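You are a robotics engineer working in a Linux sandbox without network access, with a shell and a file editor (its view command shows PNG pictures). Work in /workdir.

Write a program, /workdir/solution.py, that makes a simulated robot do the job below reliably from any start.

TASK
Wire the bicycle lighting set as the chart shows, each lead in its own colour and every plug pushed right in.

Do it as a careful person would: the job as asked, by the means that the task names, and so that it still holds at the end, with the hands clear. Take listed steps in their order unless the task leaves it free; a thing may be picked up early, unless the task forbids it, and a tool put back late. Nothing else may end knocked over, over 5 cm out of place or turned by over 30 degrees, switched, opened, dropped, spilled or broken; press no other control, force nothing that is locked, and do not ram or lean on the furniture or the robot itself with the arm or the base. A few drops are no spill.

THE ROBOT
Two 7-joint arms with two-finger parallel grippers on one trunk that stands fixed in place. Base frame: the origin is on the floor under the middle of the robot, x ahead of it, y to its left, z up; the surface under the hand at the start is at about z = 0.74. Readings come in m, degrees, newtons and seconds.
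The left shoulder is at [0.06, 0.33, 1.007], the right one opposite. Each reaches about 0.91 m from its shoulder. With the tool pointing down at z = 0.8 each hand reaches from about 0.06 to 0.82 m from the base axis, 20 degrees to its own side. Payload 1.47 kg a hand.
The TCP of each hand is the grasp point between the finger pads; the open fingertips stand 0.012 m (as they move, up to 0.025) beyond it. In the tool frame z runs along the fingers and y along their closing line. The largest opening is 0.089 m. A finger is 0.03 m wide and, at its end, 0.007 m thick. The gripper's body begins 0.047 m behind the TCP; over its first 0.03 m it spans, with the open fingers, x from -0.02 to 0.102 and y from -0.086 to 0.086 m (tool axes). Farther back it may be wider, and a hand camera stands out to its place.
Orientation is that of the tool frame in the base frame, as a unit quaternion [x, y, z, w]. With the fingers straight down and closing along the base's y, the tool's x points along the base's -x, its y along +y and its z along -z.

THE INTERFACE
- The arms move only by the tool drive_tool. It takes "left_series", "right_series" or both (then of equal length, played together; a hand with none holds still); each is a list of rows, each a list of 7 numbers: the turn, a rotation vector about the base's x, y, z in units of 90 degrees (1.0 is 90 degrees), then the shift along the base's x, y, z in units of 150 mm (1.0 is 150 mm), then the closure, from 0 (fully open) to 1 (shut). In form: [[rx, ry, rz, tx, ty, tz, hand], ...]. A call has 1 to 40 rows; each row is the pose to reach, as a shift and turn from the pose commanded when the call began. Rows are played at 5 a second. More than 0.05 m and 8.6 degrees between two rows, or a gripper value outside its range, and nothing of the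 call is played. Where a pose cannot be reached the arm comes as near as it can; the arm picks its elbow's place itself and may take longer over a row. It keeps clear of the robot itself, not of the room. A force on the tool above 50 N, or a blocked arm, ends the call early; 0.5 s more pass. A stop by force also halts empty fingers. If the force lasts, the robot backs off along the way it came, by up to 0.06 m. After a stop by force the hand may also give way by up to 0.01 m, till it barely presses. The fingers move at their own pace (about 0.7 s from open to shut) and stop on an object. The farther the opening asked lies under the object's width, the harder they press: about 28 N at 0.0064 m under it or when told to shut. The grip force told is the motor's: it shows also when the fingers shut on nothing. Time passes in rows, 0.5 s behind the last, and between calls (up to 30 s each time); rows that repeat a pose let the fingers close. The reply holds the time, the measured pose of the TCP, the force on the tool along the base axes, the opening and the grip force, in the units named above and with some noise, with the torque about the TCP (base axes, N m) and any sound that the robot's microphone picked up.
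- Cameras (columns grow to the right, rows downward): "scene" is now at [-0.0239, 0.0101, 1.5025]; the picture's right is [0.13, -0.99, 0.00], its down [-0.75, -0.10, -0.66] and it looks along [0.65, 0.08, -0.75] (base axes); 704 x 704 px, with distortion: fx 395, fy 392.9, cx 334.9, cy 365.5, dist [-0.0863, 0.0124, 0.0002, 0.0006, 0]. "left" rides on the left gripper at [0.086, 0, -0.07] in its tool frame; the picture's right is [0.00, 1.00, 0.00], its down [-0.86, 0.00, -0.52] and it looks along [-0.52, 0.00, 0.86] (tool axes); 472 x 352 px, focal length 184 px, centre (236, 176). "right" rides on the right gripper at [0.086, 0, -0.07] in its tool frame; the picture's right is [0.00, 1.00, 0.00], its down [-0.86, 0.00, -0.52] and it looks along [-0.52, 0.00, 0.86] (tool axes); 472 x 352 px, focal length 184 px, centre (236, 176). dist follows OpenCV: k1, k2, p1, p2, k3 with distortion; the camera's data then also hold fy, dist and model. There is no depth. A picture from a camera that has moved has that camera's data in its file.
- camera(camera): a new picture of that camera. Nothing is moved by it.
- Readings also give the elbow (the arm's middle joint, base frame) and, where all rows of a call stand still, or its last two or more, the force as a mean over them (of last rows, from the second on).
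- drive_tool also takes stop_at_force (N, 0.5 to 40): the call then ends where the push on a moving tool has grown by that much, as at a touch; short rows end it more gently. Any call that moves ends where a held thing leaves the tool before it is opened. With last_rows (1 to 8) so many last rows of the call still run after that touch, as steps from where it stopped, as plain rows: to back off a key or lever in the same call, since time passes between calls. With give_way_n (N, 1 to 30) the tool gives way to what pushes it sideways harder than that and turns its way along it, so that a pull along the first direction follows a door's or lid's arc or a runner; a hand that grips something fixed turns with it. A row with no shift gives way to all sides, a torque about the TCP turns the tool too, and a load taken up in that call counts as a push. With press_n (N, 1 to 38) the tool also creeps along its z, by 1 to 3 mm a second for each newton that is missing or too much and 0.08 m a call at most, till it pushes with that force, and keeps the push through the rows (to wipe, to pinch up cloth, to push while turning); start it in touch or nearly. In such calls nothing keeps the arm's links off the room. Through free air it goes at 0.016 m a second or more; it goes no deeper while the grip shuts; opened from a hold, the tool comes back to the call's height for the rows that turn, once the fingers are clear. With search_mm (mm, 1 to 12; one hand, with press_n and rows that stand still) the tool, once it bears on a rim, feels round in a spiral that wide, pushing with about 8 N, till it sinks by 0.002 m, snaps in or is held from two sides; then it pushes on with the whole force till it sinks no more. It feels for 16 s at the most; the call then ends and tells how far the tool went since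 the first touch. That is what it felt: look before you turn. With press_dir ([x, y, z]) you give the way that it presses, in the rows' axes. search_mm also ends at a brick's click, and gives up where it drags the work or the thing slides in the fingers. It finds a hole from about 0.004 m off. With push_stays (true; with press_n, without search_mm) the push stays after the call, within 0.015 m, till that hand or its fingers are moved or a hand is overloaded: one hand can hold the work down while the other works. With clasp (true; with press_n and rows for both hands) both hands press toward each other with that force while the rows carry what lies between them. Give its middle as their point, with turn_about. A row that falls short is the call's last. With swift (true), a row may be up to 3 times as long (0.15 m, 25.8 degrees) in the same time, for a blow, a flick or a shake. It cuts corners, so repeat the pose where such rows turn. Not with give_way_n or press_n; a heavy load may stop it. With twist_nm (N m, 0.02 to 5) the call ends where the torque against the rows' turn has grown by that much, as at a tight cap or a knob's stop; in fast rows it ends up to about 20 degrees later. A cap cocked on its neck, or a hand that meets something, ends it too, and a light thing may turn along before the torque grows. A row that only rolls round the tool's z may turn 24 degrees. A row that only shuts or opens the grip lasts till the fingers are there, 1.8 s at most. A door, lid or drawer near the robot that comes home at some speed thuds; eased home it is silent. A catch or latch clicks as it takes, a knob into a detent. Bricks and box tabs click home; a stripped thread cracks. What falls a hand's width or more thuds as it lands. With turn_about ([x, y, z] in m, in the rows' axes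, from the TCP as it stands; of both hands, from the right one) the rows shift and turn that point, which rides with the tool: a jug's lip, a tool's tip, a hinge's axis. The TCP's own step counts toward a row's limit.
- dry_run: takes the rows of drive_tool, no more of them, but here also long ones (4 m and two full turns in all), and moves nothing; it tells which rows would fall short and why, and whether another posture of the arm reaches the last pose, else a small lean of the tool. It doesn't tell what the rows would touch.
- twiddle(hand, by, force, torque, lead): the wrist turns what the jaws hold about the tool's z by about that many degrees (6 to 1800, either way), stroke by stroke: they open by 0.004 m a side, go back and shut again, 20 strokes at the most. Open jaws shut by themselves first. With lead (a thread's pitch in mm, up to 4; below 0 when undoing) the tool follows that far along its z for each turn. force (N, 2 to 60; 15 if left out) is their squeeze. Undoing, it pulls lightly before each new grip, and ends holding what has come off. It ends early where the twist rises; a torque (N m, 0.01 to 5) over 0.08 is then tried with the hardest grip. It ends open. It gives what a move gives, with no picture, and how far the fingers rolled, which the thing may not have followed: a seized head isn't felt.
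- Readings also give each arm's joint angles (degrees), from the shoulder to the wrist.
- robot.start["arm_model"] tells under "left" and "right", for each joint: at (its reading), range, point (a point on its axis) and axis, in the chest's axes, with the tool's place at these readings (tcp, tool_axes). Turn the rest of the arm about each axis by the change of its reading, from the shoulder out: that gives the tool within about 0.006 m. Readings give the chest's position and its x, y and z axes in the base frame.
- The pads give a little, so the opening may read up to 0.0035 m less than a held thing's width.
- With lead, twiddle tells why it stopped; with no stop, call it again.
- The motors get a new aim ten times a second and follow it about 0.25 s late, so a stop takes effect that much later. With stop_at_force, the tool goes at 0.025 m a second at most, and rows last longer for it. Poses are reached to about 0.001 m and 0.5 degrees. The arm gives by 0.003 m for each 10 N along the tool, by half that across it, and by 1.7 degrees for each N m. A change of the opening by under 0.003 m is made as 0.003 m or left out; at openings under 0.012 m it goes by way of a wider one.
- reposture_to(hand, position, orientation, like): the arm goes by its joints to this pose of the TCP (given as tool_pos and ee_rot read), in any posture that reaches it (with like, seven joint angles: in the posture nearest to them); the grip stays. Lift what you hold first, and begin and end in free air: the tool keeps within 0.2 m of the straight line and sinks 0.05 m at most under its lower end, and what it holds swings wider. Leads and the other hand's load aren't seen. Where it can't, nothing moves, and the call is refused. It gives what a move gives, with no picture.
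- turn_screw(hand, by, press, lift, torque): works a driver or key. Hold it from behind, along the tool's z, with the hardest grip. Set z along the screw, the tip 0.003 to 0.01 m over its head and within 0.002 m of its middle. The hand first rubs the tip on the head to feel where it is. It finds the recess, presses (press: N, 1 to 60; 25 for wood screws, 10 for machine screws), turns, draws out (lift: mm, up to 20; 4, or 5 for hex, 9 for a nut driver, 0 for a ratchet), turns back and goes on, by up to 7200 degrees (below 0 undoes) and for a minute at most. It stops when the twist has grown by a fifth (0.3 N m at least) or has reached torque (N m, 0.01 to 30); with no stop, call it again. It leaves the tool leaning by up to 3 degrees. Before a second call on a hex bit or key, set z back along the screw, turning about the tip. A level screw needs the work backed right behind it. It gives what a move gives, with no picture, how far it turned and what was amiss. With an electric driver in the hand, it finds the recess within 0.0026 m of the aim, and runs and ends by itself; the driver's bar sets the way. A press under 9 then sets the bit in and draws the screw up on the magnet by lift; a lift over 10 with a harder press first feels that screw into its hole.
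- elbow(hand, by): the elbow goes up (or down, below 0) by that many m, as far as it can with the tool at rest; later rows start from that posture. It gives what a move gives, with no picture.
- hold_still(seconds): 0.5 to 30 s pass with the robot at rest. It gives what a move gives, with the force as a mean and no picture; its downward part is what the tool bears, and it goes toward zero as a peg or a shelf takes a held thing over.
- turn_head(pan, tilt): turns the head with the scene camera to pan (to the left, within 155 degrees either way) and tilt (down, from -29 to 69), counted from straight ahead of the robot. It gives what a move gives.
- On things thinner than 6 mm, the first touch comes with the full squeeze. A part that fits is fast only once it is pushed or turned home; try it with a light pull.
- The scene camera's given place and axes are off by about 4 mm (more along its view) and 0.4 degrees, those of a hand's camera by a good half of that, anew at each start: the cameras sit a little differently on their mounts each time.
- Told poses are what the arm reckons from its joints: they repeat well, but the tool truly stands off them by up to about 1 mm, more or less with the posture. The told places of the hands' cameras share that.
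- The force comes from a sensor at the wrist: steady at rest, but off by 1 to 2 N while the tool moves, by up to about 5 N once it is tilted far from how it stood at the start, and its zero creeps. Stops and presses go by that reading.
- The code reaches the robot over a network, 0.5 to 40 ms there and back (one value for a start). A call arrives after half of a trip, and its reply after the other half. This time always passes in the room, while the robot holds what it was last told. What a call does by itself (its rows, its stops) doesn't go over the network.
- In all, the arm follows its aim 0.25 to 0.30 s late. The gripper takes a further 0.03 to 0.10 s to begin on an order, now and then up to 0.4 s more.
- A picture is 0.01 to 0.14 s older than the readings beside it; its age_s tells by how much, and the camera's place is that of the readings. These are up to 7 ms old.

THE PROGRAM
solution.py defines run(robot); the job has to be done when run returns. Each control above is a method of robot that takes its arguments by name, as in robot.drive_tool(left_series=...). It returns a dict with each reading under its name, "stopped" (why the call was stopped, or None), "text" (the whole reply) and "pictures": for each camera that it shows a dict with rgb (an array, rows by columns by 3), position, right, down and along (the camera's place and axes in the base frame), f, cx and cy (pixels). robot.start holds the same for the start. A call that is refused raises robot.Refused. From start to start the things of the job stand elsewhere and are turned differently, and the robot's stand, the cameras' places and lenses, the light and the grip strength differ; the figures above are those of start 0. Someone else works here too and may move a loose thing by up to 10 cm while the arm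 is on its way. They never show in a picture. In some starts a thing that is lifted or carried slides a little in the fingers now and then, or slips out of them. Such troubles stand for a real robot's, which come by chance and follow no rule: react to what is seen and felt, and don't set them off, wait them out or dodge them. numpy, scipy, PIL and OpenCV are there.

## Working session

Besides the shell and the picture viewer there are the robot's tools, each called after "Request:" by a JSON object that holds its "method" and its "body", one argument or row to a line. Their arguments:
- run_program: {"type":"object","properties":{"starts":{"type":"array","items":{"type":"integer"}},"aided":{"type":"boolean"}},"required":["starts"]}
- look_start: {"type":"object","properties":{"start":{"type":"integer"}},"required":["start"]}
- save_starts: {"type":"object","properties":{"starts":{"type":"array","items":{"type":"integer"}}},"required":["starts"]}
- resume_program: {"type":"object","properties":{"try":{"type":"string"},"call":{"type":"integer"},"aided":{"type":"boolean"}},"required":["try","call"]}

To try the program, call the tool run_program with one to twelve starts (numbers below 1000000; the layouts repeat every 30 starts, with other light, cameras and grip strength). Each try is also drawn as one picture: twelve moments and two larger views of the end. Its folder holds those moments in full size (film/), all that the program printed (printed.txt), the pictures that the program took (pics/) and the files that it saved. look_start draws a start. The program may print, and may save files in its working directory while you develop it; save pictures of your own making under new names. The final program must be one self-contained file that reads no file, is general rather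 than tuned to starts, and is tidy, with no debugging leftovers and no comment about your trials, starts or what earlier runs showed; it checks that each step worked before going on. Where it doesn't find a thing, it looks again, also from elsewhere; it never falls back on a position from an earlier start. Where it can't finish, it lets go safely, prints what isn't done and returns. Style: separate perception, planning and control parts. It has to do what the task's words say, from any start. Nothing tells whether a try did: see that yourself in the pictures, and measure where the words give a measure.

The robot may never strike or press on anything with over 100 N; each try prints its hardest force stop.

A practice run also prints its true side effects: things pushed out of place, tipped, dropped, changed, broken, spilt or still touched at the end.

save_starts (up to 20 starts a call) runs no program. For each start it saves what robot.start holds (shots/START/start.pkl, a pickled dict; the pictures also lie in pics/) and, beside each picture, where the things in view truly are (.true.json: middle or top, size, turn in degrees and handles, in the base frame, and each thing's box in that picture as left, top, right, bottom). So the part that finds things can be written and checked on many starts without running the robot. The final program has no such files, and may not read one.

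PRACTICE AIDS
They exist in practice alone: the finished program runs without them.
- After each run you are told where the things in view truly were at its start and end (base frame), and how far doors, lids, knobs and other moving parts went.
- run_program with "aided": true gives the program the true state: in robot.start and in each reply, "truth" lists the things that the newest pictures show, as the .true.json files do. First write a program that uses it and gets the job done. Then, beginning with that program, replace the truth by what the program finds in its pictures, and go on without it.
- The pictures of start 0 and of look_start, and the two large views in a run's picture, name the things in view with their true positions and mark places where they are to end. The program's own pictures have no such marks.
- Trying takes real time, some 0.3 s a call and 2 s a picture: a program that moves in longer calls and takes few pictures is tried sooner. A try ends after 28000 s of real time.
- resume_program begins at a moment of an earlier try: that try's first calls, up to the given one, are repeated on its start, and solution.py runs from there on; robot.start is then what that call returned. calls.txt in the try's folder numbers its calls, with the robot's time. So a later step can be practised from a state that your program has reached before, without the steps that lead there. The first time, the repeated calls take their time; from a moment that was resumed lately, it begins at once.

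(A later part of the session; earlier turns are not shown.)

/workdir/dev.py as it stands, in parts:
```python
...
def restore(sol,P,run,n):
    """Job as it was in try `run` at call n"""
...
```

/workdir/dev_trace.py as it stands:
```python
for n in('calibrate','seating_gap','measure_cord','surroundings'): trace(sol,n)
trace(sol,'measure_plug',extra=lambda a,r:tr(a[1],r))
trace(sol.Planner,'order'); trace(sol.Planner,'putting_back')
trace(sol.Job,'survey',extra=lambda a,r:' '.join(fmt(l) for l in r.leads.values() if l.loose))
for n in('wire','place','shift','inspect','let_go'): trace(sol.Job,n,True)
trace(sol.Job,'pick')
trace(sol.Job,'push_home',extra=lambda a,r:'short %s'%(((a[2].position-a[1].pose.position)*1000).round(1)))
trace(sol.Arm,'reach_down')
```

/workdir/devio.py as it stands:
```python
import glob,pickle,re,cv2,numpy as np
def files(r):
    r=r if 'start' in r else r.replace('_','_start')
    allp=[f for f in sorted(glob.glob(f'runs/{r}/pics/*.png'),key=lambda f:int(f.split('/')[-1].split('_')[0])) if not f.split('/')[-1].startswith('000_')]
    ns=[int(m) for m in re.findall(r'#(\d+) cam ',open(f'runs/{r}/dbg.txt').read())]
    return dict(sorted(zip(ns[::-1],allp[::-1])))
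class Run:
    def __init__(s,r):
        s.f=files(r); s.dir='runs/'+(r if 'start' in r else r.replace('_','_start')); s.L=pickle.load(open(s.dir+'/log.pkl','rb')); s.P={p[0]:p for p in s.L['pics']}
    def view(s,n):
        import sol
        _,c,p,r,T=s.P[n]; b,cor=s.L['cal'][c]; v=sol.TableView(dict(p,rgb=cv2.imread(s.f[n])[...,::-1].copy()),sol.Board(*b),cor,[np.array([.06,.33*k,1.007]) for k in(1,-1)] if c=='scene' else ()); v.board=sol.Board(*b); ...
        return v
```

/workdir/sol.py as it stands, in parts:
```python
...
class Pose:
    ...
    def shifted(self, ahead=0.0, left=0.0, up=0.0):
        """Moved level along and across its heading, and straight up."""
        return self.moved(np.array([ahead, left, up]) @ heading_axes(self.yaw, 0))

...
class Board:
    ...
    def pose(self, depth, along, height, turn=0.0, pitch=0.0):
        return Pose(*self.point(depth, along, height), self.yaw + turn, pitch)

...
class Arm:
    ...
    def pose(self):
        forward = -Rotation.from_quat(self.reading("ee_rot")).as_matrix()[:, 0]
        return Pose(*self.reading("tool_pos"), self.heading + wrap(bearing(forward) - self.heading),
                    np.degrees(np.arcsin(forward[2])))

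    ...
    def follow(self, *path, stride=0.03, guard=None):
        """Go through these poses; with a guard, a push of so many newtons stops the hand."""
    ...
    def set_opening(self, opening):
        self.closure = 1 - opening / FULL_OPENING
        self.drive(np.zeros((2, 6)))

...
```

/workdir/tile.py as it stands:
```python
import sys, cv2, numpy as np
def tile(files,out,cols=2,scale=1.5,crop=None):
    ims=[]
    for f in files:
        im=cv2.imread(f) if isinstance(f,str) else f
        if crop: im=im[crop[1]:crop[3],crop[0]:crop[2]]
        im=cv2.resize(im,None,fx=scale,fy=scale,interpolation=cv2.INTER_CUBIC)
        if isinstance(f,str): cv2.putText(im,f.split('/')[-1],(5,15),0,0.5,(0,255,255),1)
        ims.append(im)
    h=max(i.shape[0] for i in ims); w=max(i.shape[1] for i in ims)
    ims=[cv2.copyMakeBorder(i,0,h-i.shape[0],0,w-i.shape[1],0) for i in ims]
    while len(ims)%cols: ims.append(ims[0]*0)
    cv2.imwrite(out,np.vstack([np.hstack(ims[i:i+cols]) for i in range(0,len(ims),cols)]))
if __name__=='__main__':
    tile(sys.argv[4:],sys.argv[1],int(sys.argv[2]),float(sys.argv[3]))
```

View /workdir/v/a.png

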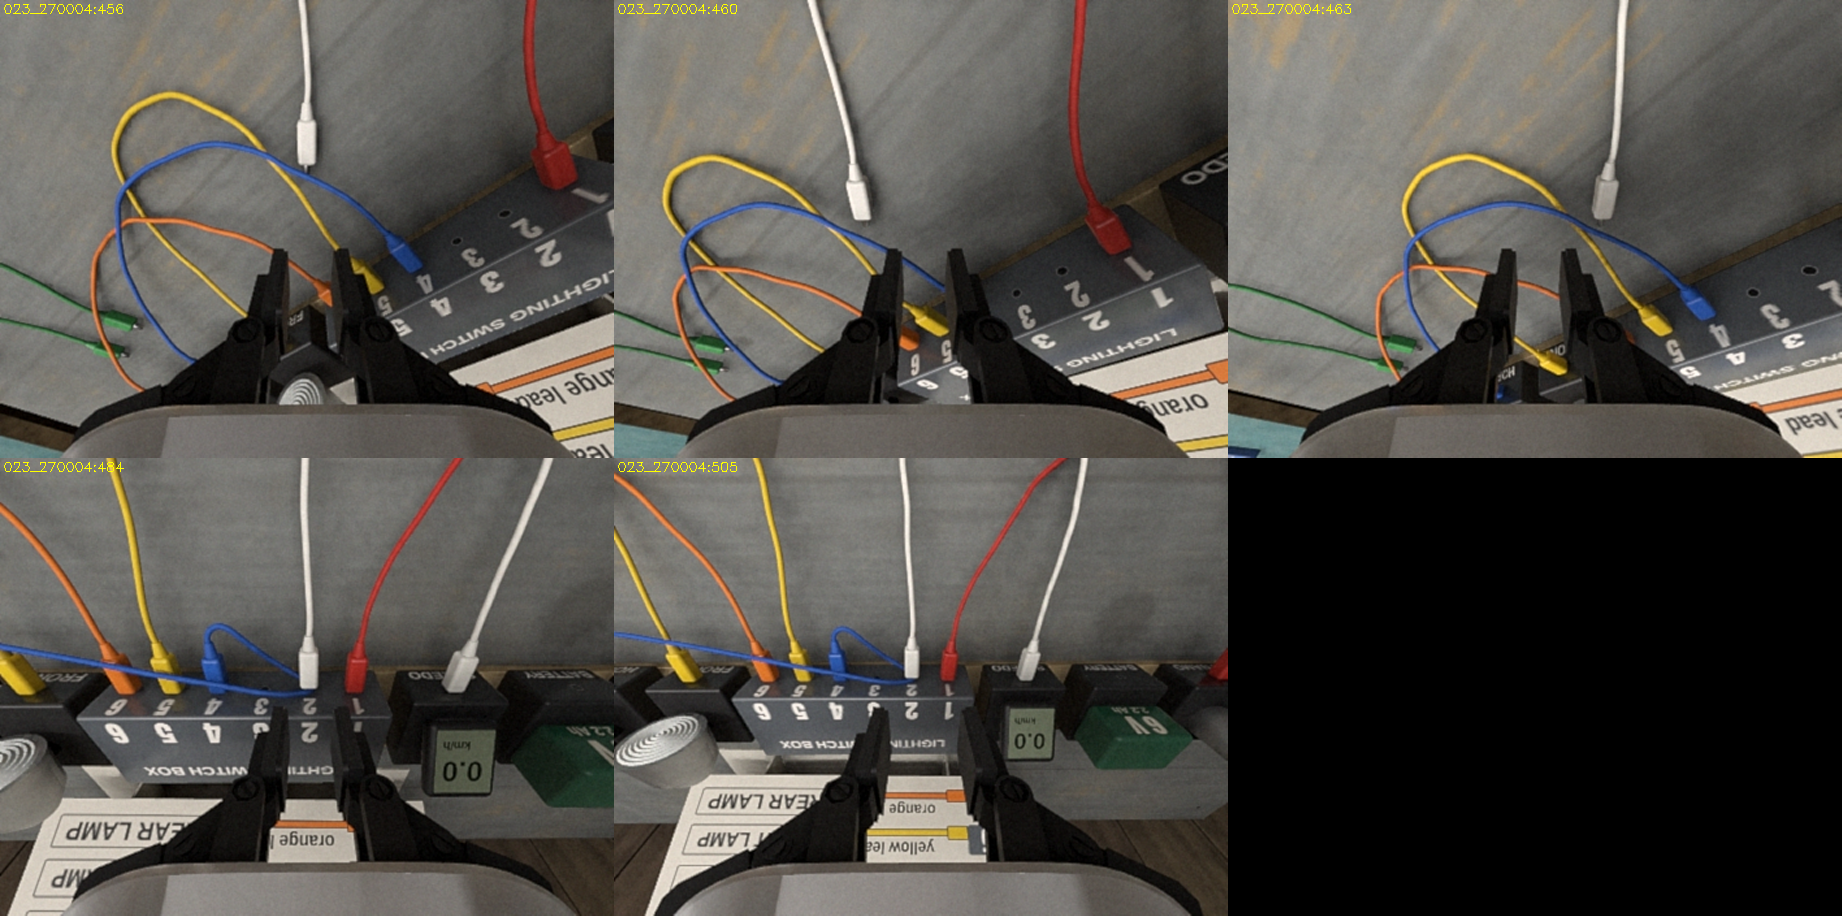

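```bash
cd /workdir; python3 lg.py 023_240029 0 9999 g | cut -c1-260; python3 scenes.py 023_240029
```

```text
 => chart: 1 - red - DYNAMO => chart: 2 - white - SPEEDOMETER => chart: 3 - green - BATTERY => chart: 4 - blue - HORN => chart: 5 - yellow - FRONT LAMP => chart: 6 - orange - REAR LAMP
S41 W(red, left0/72, (535,134,746 y-1), 0  True short [-0.4 -0.1 -0.4] gap-0.0005 => red plug is in
S73 P(red, right0/20, (532,81,746 y-72), (504,134,746 y-0) L
S97 P(red, left1/-40, (533,144,746 y-53), (579,209,746 y-20) 
S121 W(red, left0/72, (581,210,746 y-21), 3  True short [-0.4  0.2 -0.1] gap-0.0005 => red plug is in
S153 S(orange right0/20 (399,-219,742 y-107) end (393,-136,773 y-136) 
S177 W(yellow, right0/20, (590,36,746 y-5), 9 CH => the fingers can't get at the yellow plug
S192 S(yellow right0/20 (426,-28,742 y-81) end (366,-74,773 y-91) 
S216 W(yellow, right0/20, (560,-51,746 y-58), 7  True short [-1.2 -0.3 -0.1] gap-0.0005 => yellow plug is in
S248 W(yellow, right0/20, (550,-134,746 y-67), 9  True short [-1.7 -0.3  1. ] gap2.602e-18 => yellow plug is in
S282 S(green left0/20 (291,-203,742 y73) end (336,-32,773 y123) 
S306 W(green, left0/40, (446,137,746 y46), 1 H True short [-0.8  0.3  0. ] gap-0.00025 => green plug is in
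S340 W(green, right0/20, (532,67,746 y-53), 5  True short [-1.5 -0.5 -0.2] gap-0.00125 => green plug is in
S373 S(orange left0/20 (597,34,745 y2) end (474,51,773 y113) CHL => something lies close to the orange cord
S388 S(orange left0/20 (598,33,745 y3) end (474,51,773 y113) CHL => something lies close to the orange cord
S403 S(blue right1/20 (289,123,742 y125) end (366,-209,773 y82) 
S427 W(blue, right0/20, (555,-192,746 y-16), 6  [F#452 -12.8, -4.3, 3.9] True short [-0.1 -0.4  0.1] gap0.001 => blue plug is in
S461 W(blue, right0/40, (544,-272,746 y-69), 10  True short [-0.7 -0.3  0.6] gap-0.00075 => blue plug is in
S494 S(white left0/20 (413,265,742 y131) end (360,-123,773 y152) 
S518 W(white, left0/40, (430,71,746 y56), 2  True short [-0.1  0.2 -0.2] gap0.00025 => white plug is in
S550 W(white, left0/72, (532,45,746 y-39), 4  True short [-0.9  0.2  0.7] gap0.00025 => white plug is in
S583 S(orange right0/20 (594,32,746 y12) end (497,-240,773 y-19) CH => something lies close to the orange cord
S598 S(orange right0/20 (594,32,746 y13) end (497,-240,773 y-19) CH => something lies close to the orange cord
S613 S(orange right0/20 (594,32,746 y13) end (502,-243,773 y-19) CH => something lies close to the orange cord
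S628 S(orange left0/20 (594,31,746 y13) end (401,-48,773 y81) CH => something lies close to the orange cord
S643 inspect [] gap-0.00075 gap-0.00025 gap0.00025 gap-0.0005 gap0.00025 gap-0.00125 gap0.0015 short14.4 gap0.0025 gap-0.00025 gapNone gapNone gapNone gap-0.0005 gap-0.00025 gapNone gapNone gapNone
S724 inspect [] gap-0.0005 gap-0.00025 gap-0.00025 gap-0.00025 gap0.0005 gap-0.00075 gap0.00275 short13.8 gap0.00275 gap-0.00025 gapNone gapNone gapNone gap2.602e-18 gap-0.00025 gapNone gapNone gapNone
S805 inspect [] gap-0.00075 gap-0.00025 gap2.602e-18 gap-0.0005 gap0.00025 gap-0.0005 gap0.002 short13.8 gap0.00275 gap-0.00025 gapNone gapNone gapNone gap0.00025 gap-0.0005 gapNone gapNone gapNone
S886 inspect [] gap-0.00075 gap-0.00025 gap-0.00025 gap-0.00025 gap0.00025 gap-0.00075 gap0.00225 short13.0 gap0.003 gap-0.00025 gapNone gapNone gapNone gap2.602e-18 gap-0.001 gapNone gapNone gapNone
S967 inspect [] gap-0.001 gap-0.00075 gap-0.00025 gap-0.0005 gap0.0005 gap-0.001 gap0.00275 short12.5 gap0.00425 gap-0.00025 gapNone gapNone gapNone gap-0.00025 gap-0.00025 gapNone gapNone gapNone
S1048 inspect [] gap-0.00075 gap-0.0005 gap0.00025 gap-0.00025 gap0.00025 gap-0.0005 gap0.004 short11.7 gap0.0045 gap-0.00025 gapNone gapNone gapNone gap-0.00025 gap-0.001 gapNone gapNone gapNone
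S1129 inspect [] gap-0.00075 gap-0.00025 gap0.00075 gap-0.00025 gap2.602e-18 gap-0.0005 gap0.0035 short12.6 gap0.00475 gap2.602e-18 gapNone gapNone gapNone gap2.602e-18 gap-0.0005 gapNone gapNone gapNone
S1210 inspect [] gap-0.00025 gap2.602e-18 gap-0.00025 gap-0.00025 gap2.602e-18 gap-0.0005 gap0.004 short11.9 gap0.005 gap-0.00025 gapNone gapNone gapNone gap2.602e-18 gap-0.00025 gapNone gapNone gapNone => not done: blue, orange
23
```

View /workdir/v/a.png

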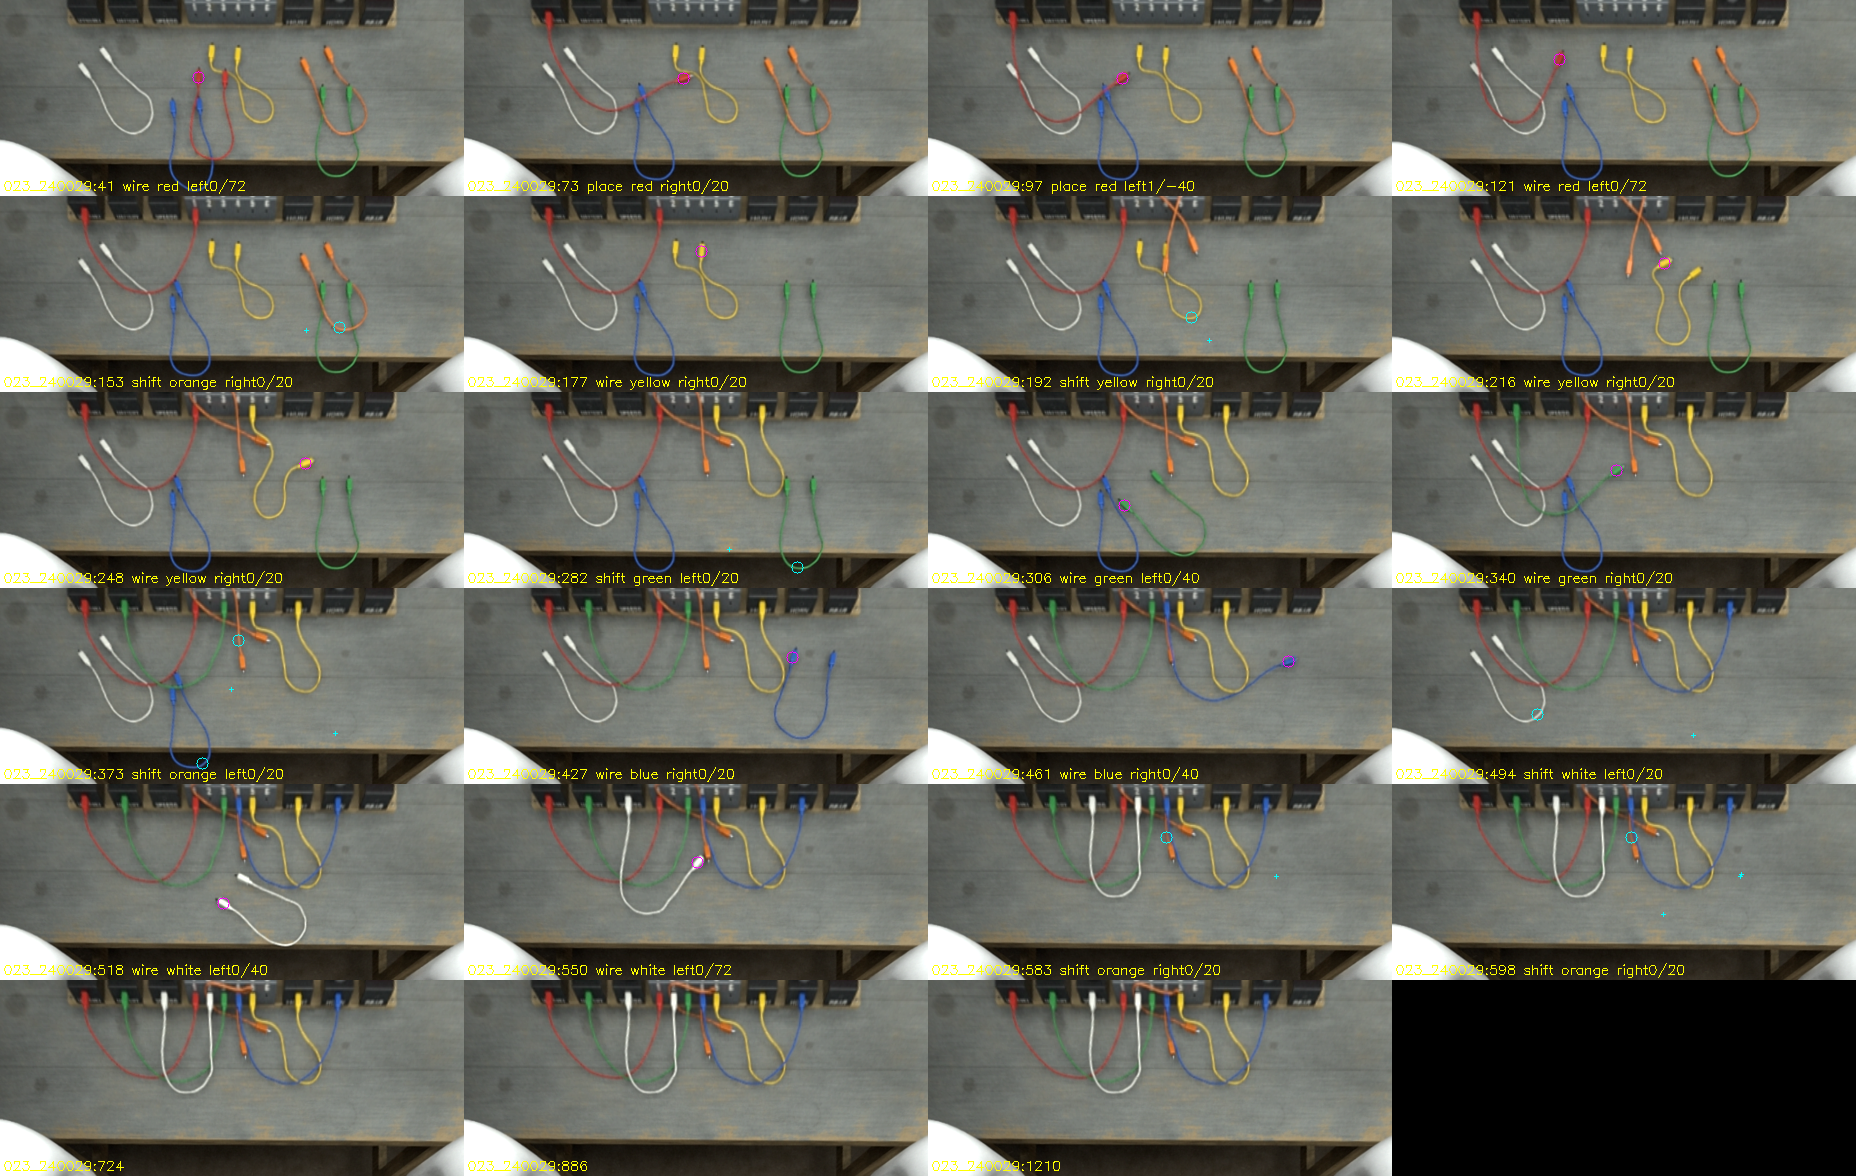

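```bash
cd /workdir; python3 - <<'EOF'
from devio import *
from tile import tile
F=files('023_240029')
ims=[]
for n,f in F.items():
    if 153<=n<=205:
        im=cv2.imread(f)
        if 'scene' in f: im=cv2.resize(im[130:660],(472,352),interpolation=cv2.INTER_AREA)
        cv2.putText(im,f'{n}',(3,13),0,0.45,(0,255,255),1); ims.append(im)
tile(ims,'v/a.png',4,1)
EOF
awk '/#153 /,/#193 /' runs/023_start240029/dbg.txt | cut -c1-190 | grep -v -E "dry|hold_"
```

```text
  #153 cam scene
survey [] ->  white[[(592.1,365.0,746.5 y35.5 p0.0), (552.8,417.9,746.5 y36.8 p0.0)] [None, None] -- n72] green[[(495.7,-176.4,746.5 y3.0 p0.0), (494.7,-240.4,746.5 y2.0 p0.0)] [None, None] 
order [, ] -> [orange, yellow, blue, white, green] 
shift [, Shift(orange right0/20 (399.3,-219.6,742.0 y-107.3 p-0.0) end (393.5,-136.6,773.0 y-136.7 p0.0))]
  #154 t296 drive r  p [440.0, -599.9, 959.9] F [-0.1, 0.1, 0.6] w 14.8 J [-70, -5, 35, 124, -150]  
  #155 t298 repos r {'like': [-11, -26, 20, 148, 10, 56, -71]} p [382.3, -271.3, 929.5] F [0.0, 0.1, 0.2] w 14.8 J [-9, -27, 18, 148, -70]  
  #156 t299 drive r  p [383.6, -272.6, 850.5] F [-0.1, 0.1, 0.5] w 14.8 J [-9, -17, 20, 155, -69]  
  #158 cam right
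  #160 t302 drive r  p [438.1, -247.5, 824.7] F [0.1, 0.0, 0.5] w 14.8 J [-11, 0, 26, 142, -52]  
  #162 cam right
  #163 t305 drive r  p [351.6, -220.7, 824.9] F [-0.1, 0.3, 0.4] w 14.8 J [-4, -14, 28, 156, -52]  
  #165 cam right
measure_cord [[V158, V162, V165], orange, (399.3,-219.6,742.0 y-107.3 p-0.0)] -> (395.5,-218.4,748.0 y-107.3 p0.0) 
surroundings [[V158, V162, V165], orange, (395.5,-218.4,748.0 y-107.3 p0.0), 0.002] -> Surroundings(False, False, False) 
  #166 t308 drive r  p [395.4, -218.8, 819.4] F [-0.3, 0.0, 0.8] w 14.8 J [-6, -7, 25, 152, -58]  
  #167 t310 drive r  p [395.3, -217.4, 788.9] F [0.3, 0.0, 0.7] w 14.8 J [-6, -1, 25, 153, -56]  
  #168 t311 drive r  p [395.3, -217.4, 789.0] F [0.0, 0.3, 0.5] w 14.8 J [-6, -1, 25, 153, -56]  
  #169 t313 drive r {'stop_': 3.5} p [395.6, -218.9, 766.7] F [-0.3, 0.4, 0.3] w 14.8 J [-7, 4, 24, 153, -51]  
reach_down [right, (395.5,-218.4,767.0 y-107.3 p0.0), 0.015, None] -> -0.0003 
  #170 t314 drive r  p [395.6, -218.8, 766.7] F [0.1, 0.3, 0.4] w 3.2 J [-7, 4, 24, 153, -51]  
  #171 t333 drive r {'stop_': 3} p [566.2, -183.1, 1022.4] F [0.0, 0.2, 0.0] w 3.2 J [-6, 10, 25, 96, -28]  
  #172 t347 drive r {'stop_': 3} p [392.8, -136.6, 772.1] F [-0.1, 0.3, 0.6] w 3.2 J [1, 8, 28, 147, -8]  
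  #173 t348 drive r  p [392.8, -136.6, 772.1] F [-0.3, 0.4, 0.1] w 22.0 J [1, 8, 28, 147, -8]  
  #174 t353 drive r {'stop_': 4} p [393.1, -136.4, 872.9] F [-0.2, 0.6, 0.0] w 22.0 J [-3, -10, 33, 142, -19]  
  #175 t355 drive r  p [393.1, -136.6, 929.9] F [-0.3, 0.6, 0.0] w 22.0 J [-2, -16, 30, 138, -21]  
  #176 t358 repos r {'like': [-75, -7, 40, 123, 5, 63, -153]} p [440.1, -600.2, 960.5] F [-0.2, 0.4, -0.1] w 22.0 J [-68, -4, 34, 124, -149]  
  #177 cam scene
survey [] ->  white[[(592.3,365.0,746.5 y35.0 p0.0), (552.8,417.9,746.5 y36.0 p0.0)] [None, None] -- n72] green[[(494.5,-241.7,746.5 y-1.8 p0.0), (493.9,-175.7,746.5 y1.2 p0.0)] [None, None]
order [, ] -> [yellow, blue, white, green] 
wire [, Wiring(yellow, right0/20, (590.7,36.2,746.5 y-5.2 p0.0), 9)]
  #178 t363 drive r  p [440.1, -599.9, 960.0] F [-0.2, 0.4, 0.0] w 22.0 J [-68, -4, 34, 124, -149]  
  #179 t366 repos r {'like': [21, 33, 20, 81, -12, 68, -133]} p [568.6, 31.1, 929.9] F [-0.3, 0.2, 0.2] w 22.0 J [20, 34, 21, 79, -132]  
  #180 t368 drive r  p [615.6, 32.2, 852.7] F [0.1, 0.2, 0.5] w 22.0 J [21, 47, 19, 70, -134]  
  #182 cam right
  #184 t372 drive r  p [602.6, 81.4, 828.0] F [-0.5, 0.1, 0.2] w 22.0 J [27, 48, 18, 72, -128]  
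  #186 cam right
  #187 t375 drive r  p [595.3, -9.7, 827.6] F [0.0, 0.4, 0.0] w 22.0 J [17, 36, 18, 93, -132]  
  #189 cam right
measure_plug [[V182, V186, V189], yellow, (590.2,36.2,746.5 y-4.0 p0.0)] -> (589.8,35.1,746.5 y-5.5 p0.0) 
surroundings [[V182, V186, V189], yellow, (586.3,35.4,746.5 y-5.5 p0.0), 0.0065] -> Surroundings(True, True, False) 
>>> trying again: the fingers can't get at the yellow plug
let_go []
  #190 t378 drive r  p [571.1, -10.2, 930.0] F [-0.3, 0.5, 0.3] w 22.0 J [15, 25, 22, 93, -134]  
  #191 t381 repos r {'like': [-75, -7, 40, 123, 5, 63, -153]} p [439.5, -600.0, 959.9] F [-0.1, 0.2, 0.4] w 22.0 J [-68, -5, 33, 124, -150]  
  #192 cam scene
survey [] ->  white[[(592.3,365.1,746.5 y35.8 p0.0), (552.9,417.7,746.5 y36.0 p0.0)] [None, None] -- n72] green[[(494.5,-241.7,746.5 y-1.2 p0.0), (493.7,-175.7,746.5 y0.8 p0.0)] [None, None]
order [, ] -> [orange, yellow, blue, white, green] 
shift [, Shift(yellow right0/20 (426.0,-28.3,742.0 y-81.1 p0.0) end (366.5,-74.5,773.0 y-91.9 p0.0))]
  #193 t393 drive r  p [439.9, -599.7, 960.0] F [-0.1, 0.5, 0.3] w 15.2 J [-68, -5, 33, 124, -150]  
```

View /workdir/v/a.png

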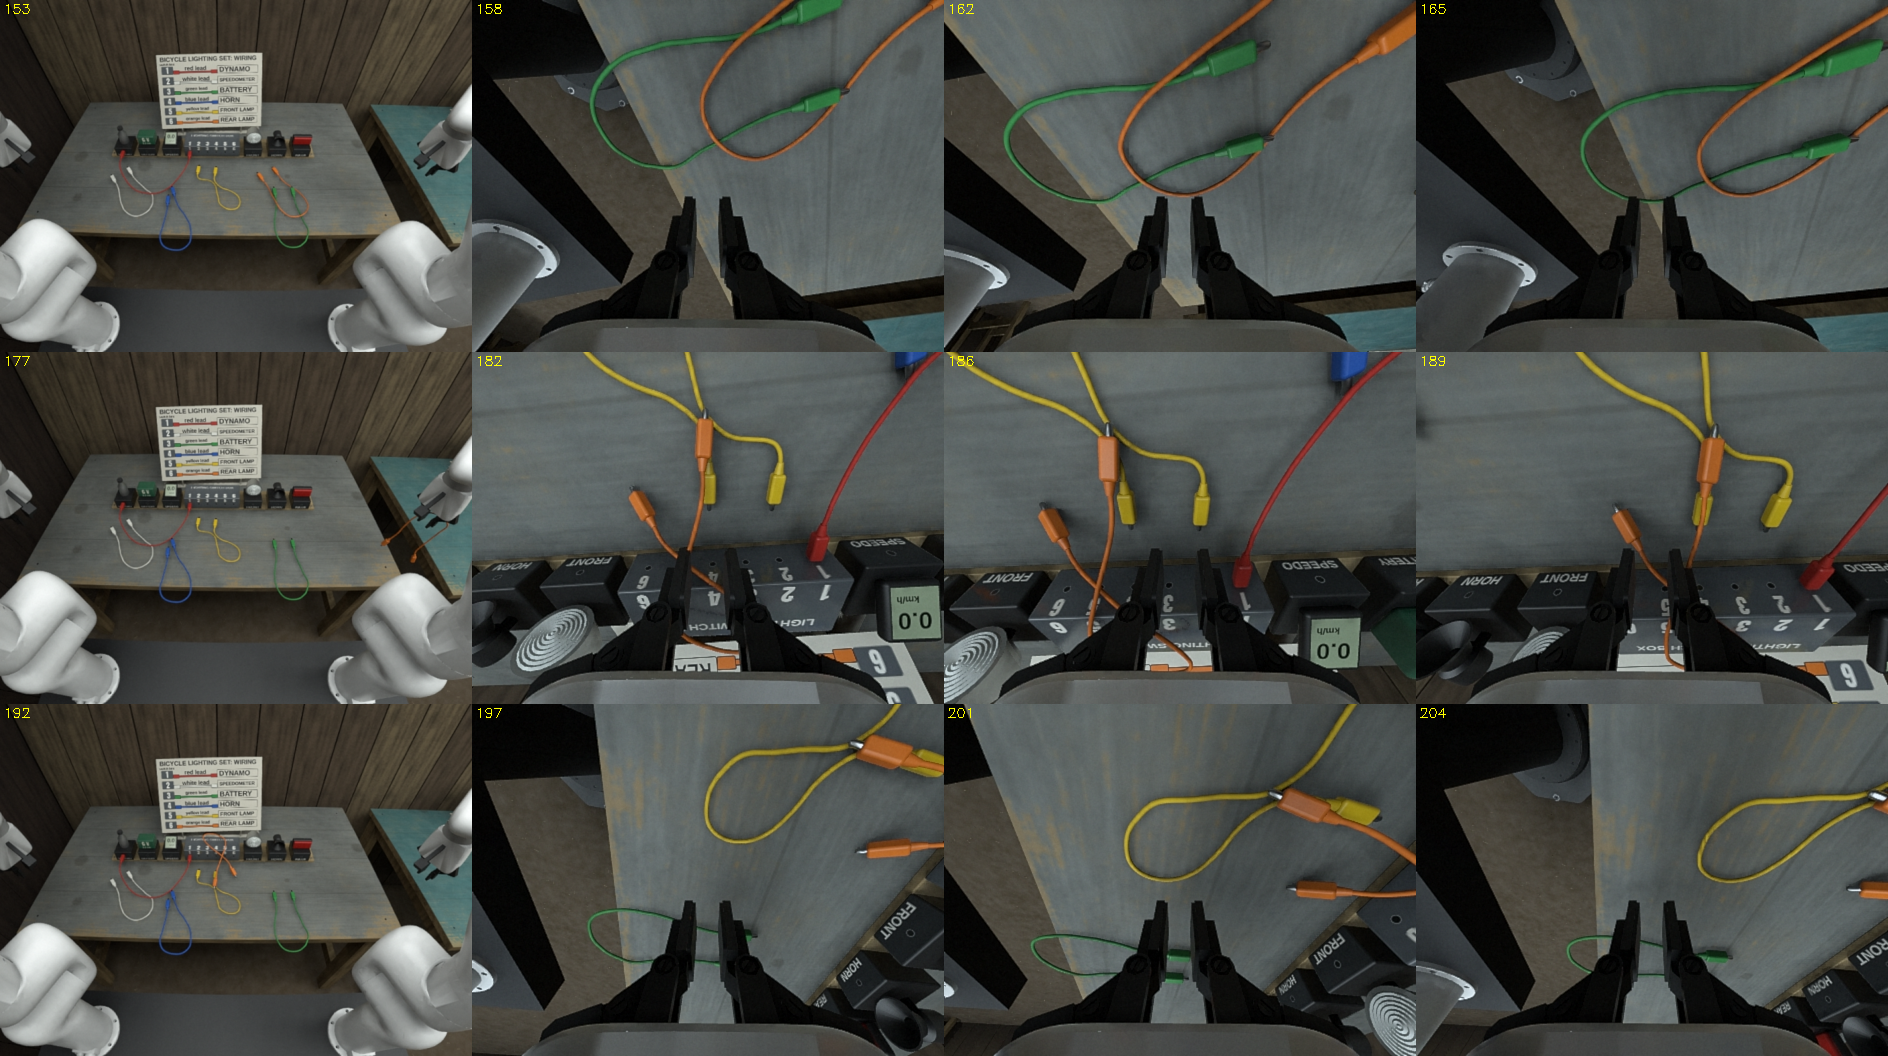

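```bash
cd /workdir; python3 - <<'EOF'
from devio import *
F=files('023_240029')
a=cv2.resize(cv2.convertScaleAbs(cv2.imread(F[177])[300:470,545:704],alpha=2.2),None,fx=5,fy=5,interpolation=cv2.INTER_CUBIC)
b=cv2.resize(cv2.convertScaleAbs(cv2.imread(F[197])[180:350,150:330],alpha=4),None,fx=5,fy=5,interpolation=cv2.INTER_CUBIC)
cv2.imwrite('v/a.png',np.hstack([a,b]))
EOF
ls runs/023_start240029/film; sed -n 165,180p runs/023_start240029/calls.txt | cut -c1-200
```

```text
00_0s.png
01_81s.png
02_232s.png
03_402s.png
04_653s.png
05_814s.png
06_1095s.png
07_1274s.png
08_1459s.png
09_1566s.png
10_1749s.png
11_2026s.png
165 306.7 s camera
166 308.5 s drive_tool
167 309.9 s drive_tool
168 310.9 s drive_tool
169 313.0 s drive_tool
170 314.2 s drive_tool
171 332.6 s drive_tool
172 347.1 s drive_tool
173 348.3 s drive_tool
174 353.3 s drive_tool
175 354.8 s drive_tool
176 358.1 s reposture_to
177 358.1 s camera
178 362.6 s drive_tool
179 365.9 s reposture_to
180 368.5 s drive_tool
```

View /workdir/v/a.png

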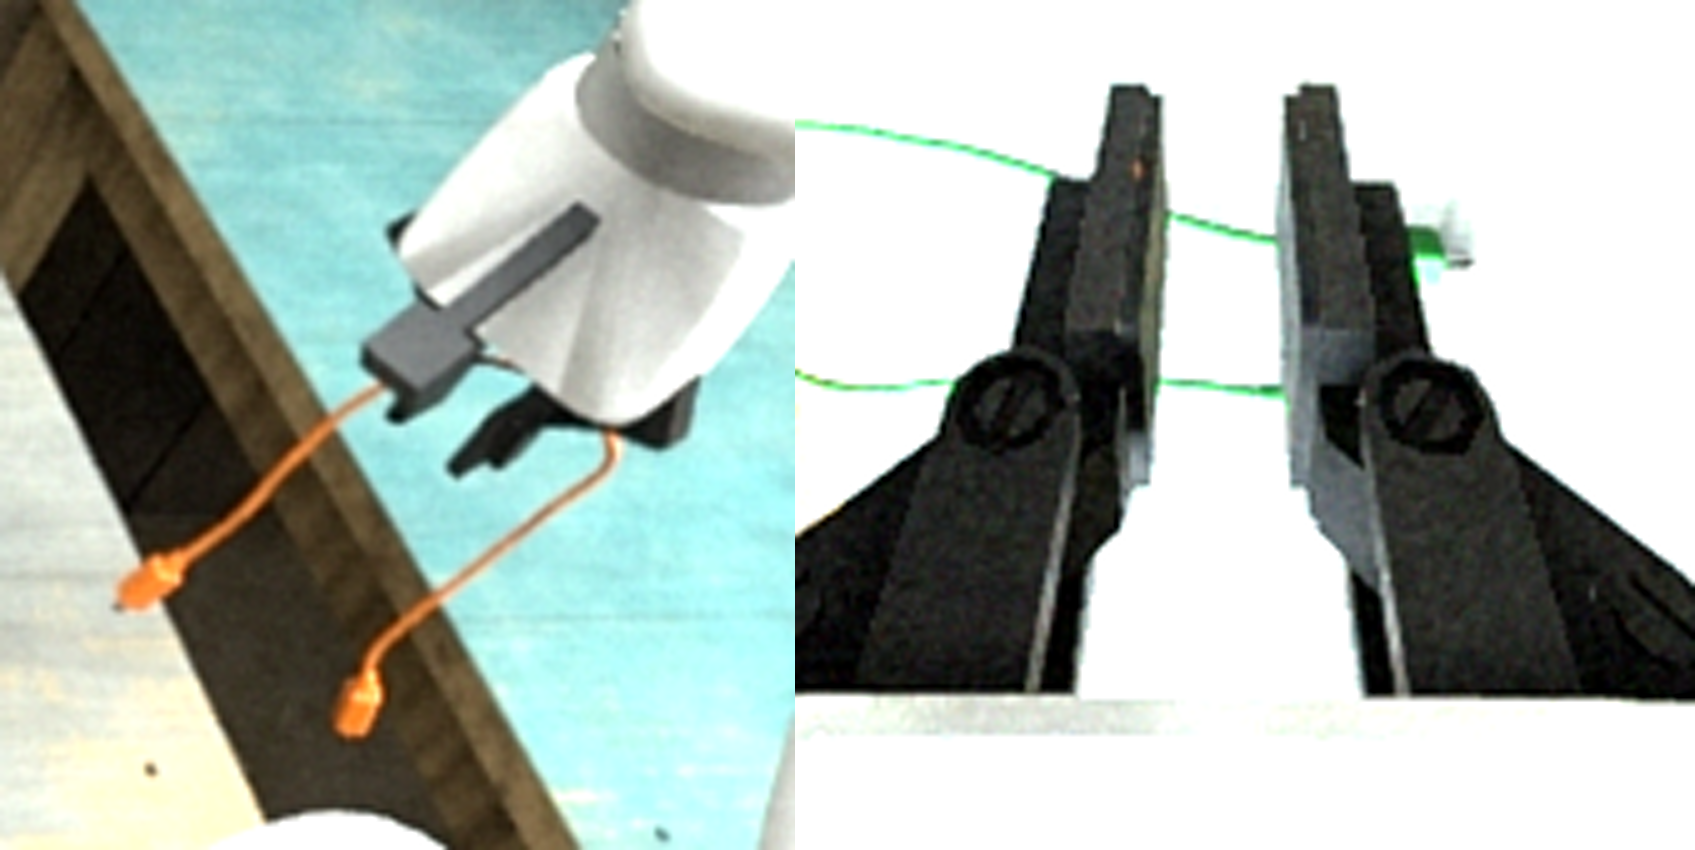

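```bash
cd /workdir; cat > solution.py <<'EOF'
import sys; sys.path.insert(0,'/workdir')
import dev
def main(sol,P,out):
    J=dev.restore(sol,P,'023_240029',172); a=J.arms['right']; a.closure=1; a.heading=-136.7
    def shot():
        P.camera(camera='right'); P.camera(camera='scene')
    shot(); a.set_opening(0.022); shot()
    for k in range(3):
        a.follow(a.pose.shifted(up=0.04),stride=0.02,guard=4); shot()
def run(robot): dev.run(robot,main=main)
EOF
```

```text
(no output)
```

Request:
{"method": "resume_program", "body": {
  "try": "023_start240029",
  "call": 172,
  "aided": true
}}

```text
start 240029: the program ran to its end; ended at 359 s after 14 calls; force stops 0; side effects: orange lead is still touched; picture: runs/024_start240029/film.png
truly, at the start (base frame, m): red lead middle [0.409, 0.1, 0.748]; red plug middle [0.534, 0.133, 0.747], turned -92.0 degrees; red plug middle [0.531, 0.067, 0.747], turned -92.0 degrees; green lead middle [0.371, -0.214, 0.742]; green plug middle [0.494, -0.178, 0.746], turned -88.0 degrees; green plug middle [0.496, -0.244, 0.746], turned -88.0 degrees; white lead middle [0.469, 0.318, 0.743]; white plug middle [0.548, 0.419, 0.746], turned -53.0 degrees; white plug middle [0.588, 0.366, 0.746], turned -53.0 degrees; yellow lead middle [0.498, 0.014, 0.743]; yellow plug middle [0.595, 0.101, 0.746], turned -95.0 degrees; yellow plug middle [0.59, 0.035, 0.746], turned -95.0 degrees; blue lead middle [0.337, 0.152, 0.74]; blue plug middle [0.457, 0.196, 0.746], turned -85.0 degrees; blue plug middle [0.463, 0.131, 0.746], turned -85.0 degrees; orange lead middle [0.471, -0.222, 0.745]
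truly, at the end (base frame, m): red lead middle [0.537, 0.269, 0.764]; red plug middle [0.645, 0.4, 0.78], turned -90.0 degrees; red plug middle [0.645, 0.135, 0.781], turned -90.0 degrees; green lead middle [0.371, -0.215, 0.742]; green plug middle [0.494, -0.178, 0.746], turned -88.0 degrees; green plug middle [0.495, -0.244, 0.746], turned -88.0 degrees; white lead middle [0.469, 0.318, 0.743]; white plug middle [0.548, 0.419, 0.746], turned -53.0 degrees; white plug middle [0.588, 0.366, 0.746], turned -53.0 degrees; yellow lead middle [0.498, 0.014, 0.743]; yellow plug middle [0.596, 0.101, 0.746], turned -94.0 degrees; yellow plug middle [0.59, 0.035, 0.746], turned -95.0 degrees; blue lead middle [0.359, 0.158, 0.742]; blue plug middle [0.457, 0.197, 0.746], turned -87.0 degrees; blue plug middle [0.495, 0.183, 0.746], turned -69.0 degrees; orange lead middle [0.42, -0.151, 0.839]
0 setbacks; [] [] calls 186 real 29 sim 358.6
```

```bash
cd /workdir; cat > pairs.py <<'EOF'
import sys
from devio import *
from tile import tile
F=files(sys.argv[1]); ims=[]
lo,hi=[int(x) for x in (sys.argv[2:4] or (0,9999))]
for n,f in F.items():
    if lo<=n<=hi:
        im=cv2.imread(f)
        if 'scene' in f: im=cv2.resize(im[250:560,190:606],(472,352),interpolation=cv2.INTER_CUBIC)
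        cv2.putText(im,f'{n}',(3,13),0,0.45,(0,255,255),1); ims.append(im)
tile(ims,'v/a.png',4,1)
EOF
python3 pairs.py 024_240029; cat runs/024_start240029/dbg.txt | cut -c1-150
```

```text
  #173 cam right
  #174 cam scene
  #175 t351 drive r  p [392.5, -136.5, 772.5] F [-0.5, 0.1, 0.4] w 22.0 J [1, 8, 28, 146, -8]  
  #176 cam right
  #177 cam scene
  #178 t353 drive r {'stop_': 4} p [393.1, -136.9, 812.8] F [0.0, 0.3, 0.0] w 22.0 J [1, 0, 29, 146, -13]  
  #179 cam right
  #180 cam scene
  #181 t356 drive r {'stop_': 4} p [393.2, -136.4, 853.1] F [-0.1, 0.5, 0.1] w 22.0 J [2, -6, 29, 144, -17]  
  #182 cam right
  #183 cam scene
  #184 t359 drive r {'stop_': 4} p [393.1, -136.6, 893.0] F [-0.2, 0.3, 0.0] w 22.0 J [-3, -12, 32, 141, -20]  
  #185 cam right
  #186 cam scene
```

View /workdir/v/a.png

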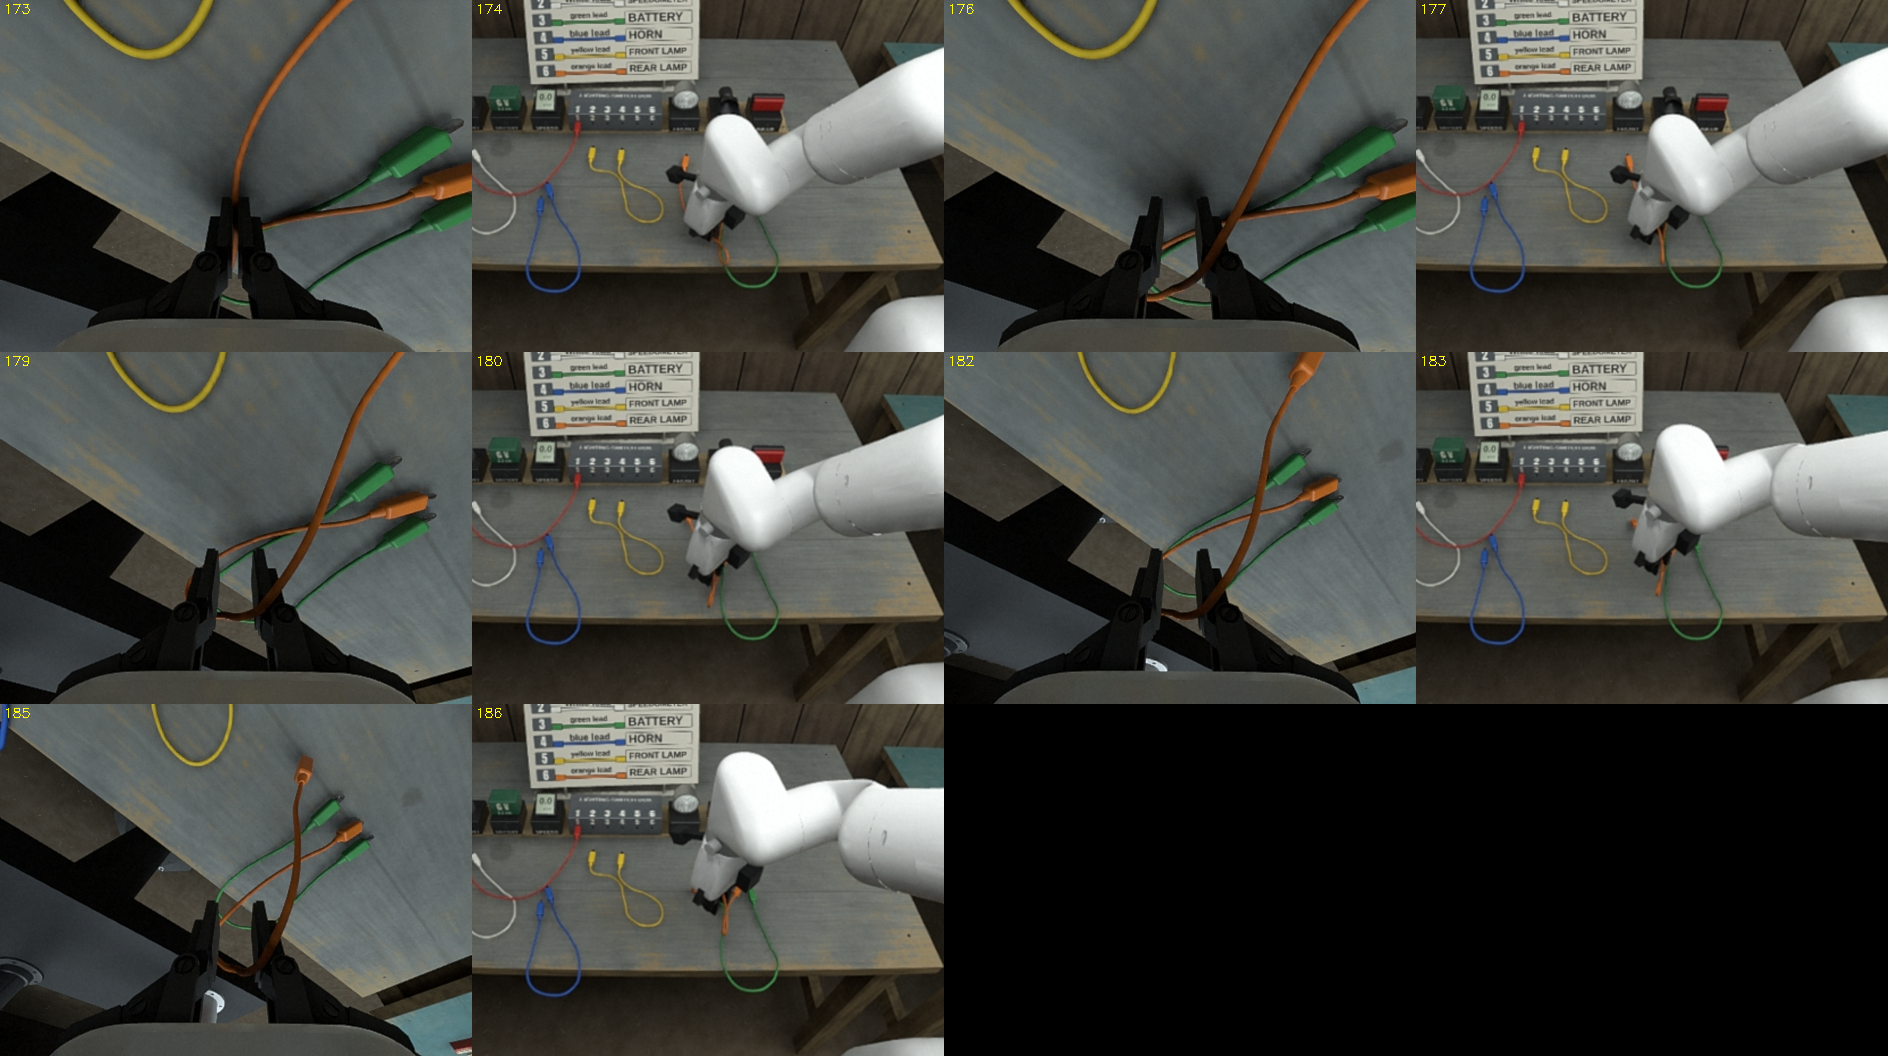

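View /workdir/runs/024_start240029/film.png

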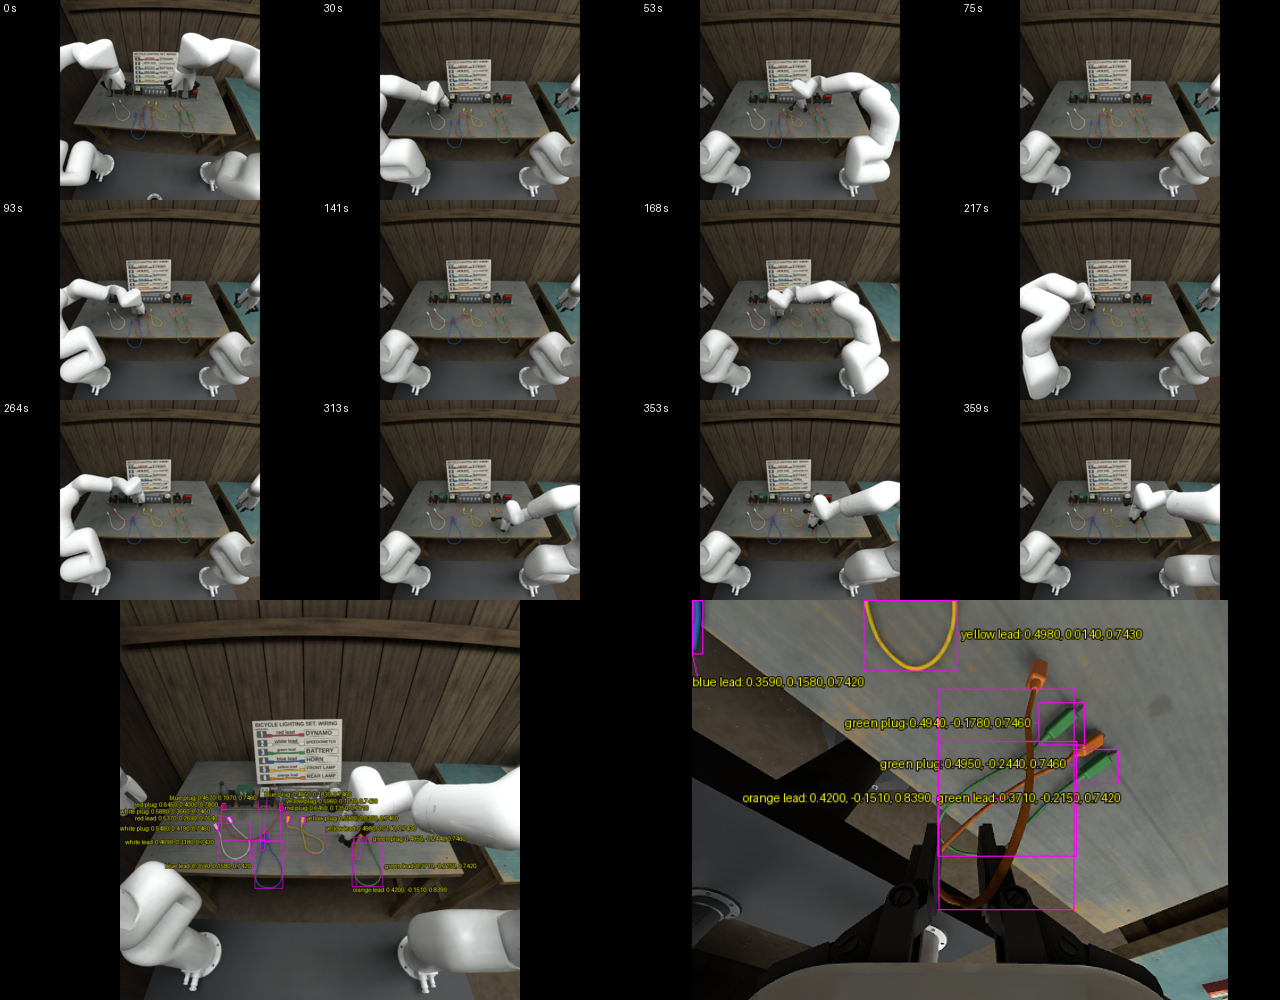

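```bash
cd /workdir; cat > solution.py <<'EOF'
import sys; sys.path.insert(0,'/workdir')
import dev
def main(sol,P,out):
    J=dev.restore(sol,P,'023_240029',172); a=J.arms['right']; a.closure=1; a.heading=-136.7
    def shot():
        P.camera(camera='right'); P.camera(camera='scene')
    a.set_opening(0.022); a.follow(a.pose.shifted(up=0.03),stride=0.02,guard=4); shot()
    a.set_opening(0.089); shot()
    for k in range(2):
        a.follow(a.pose.shifted(up=0.05),stride=0.02,guard=4); shot()
def run(robot): dev.run(robot,main=main)
EOF
```

```text
(no output)
```

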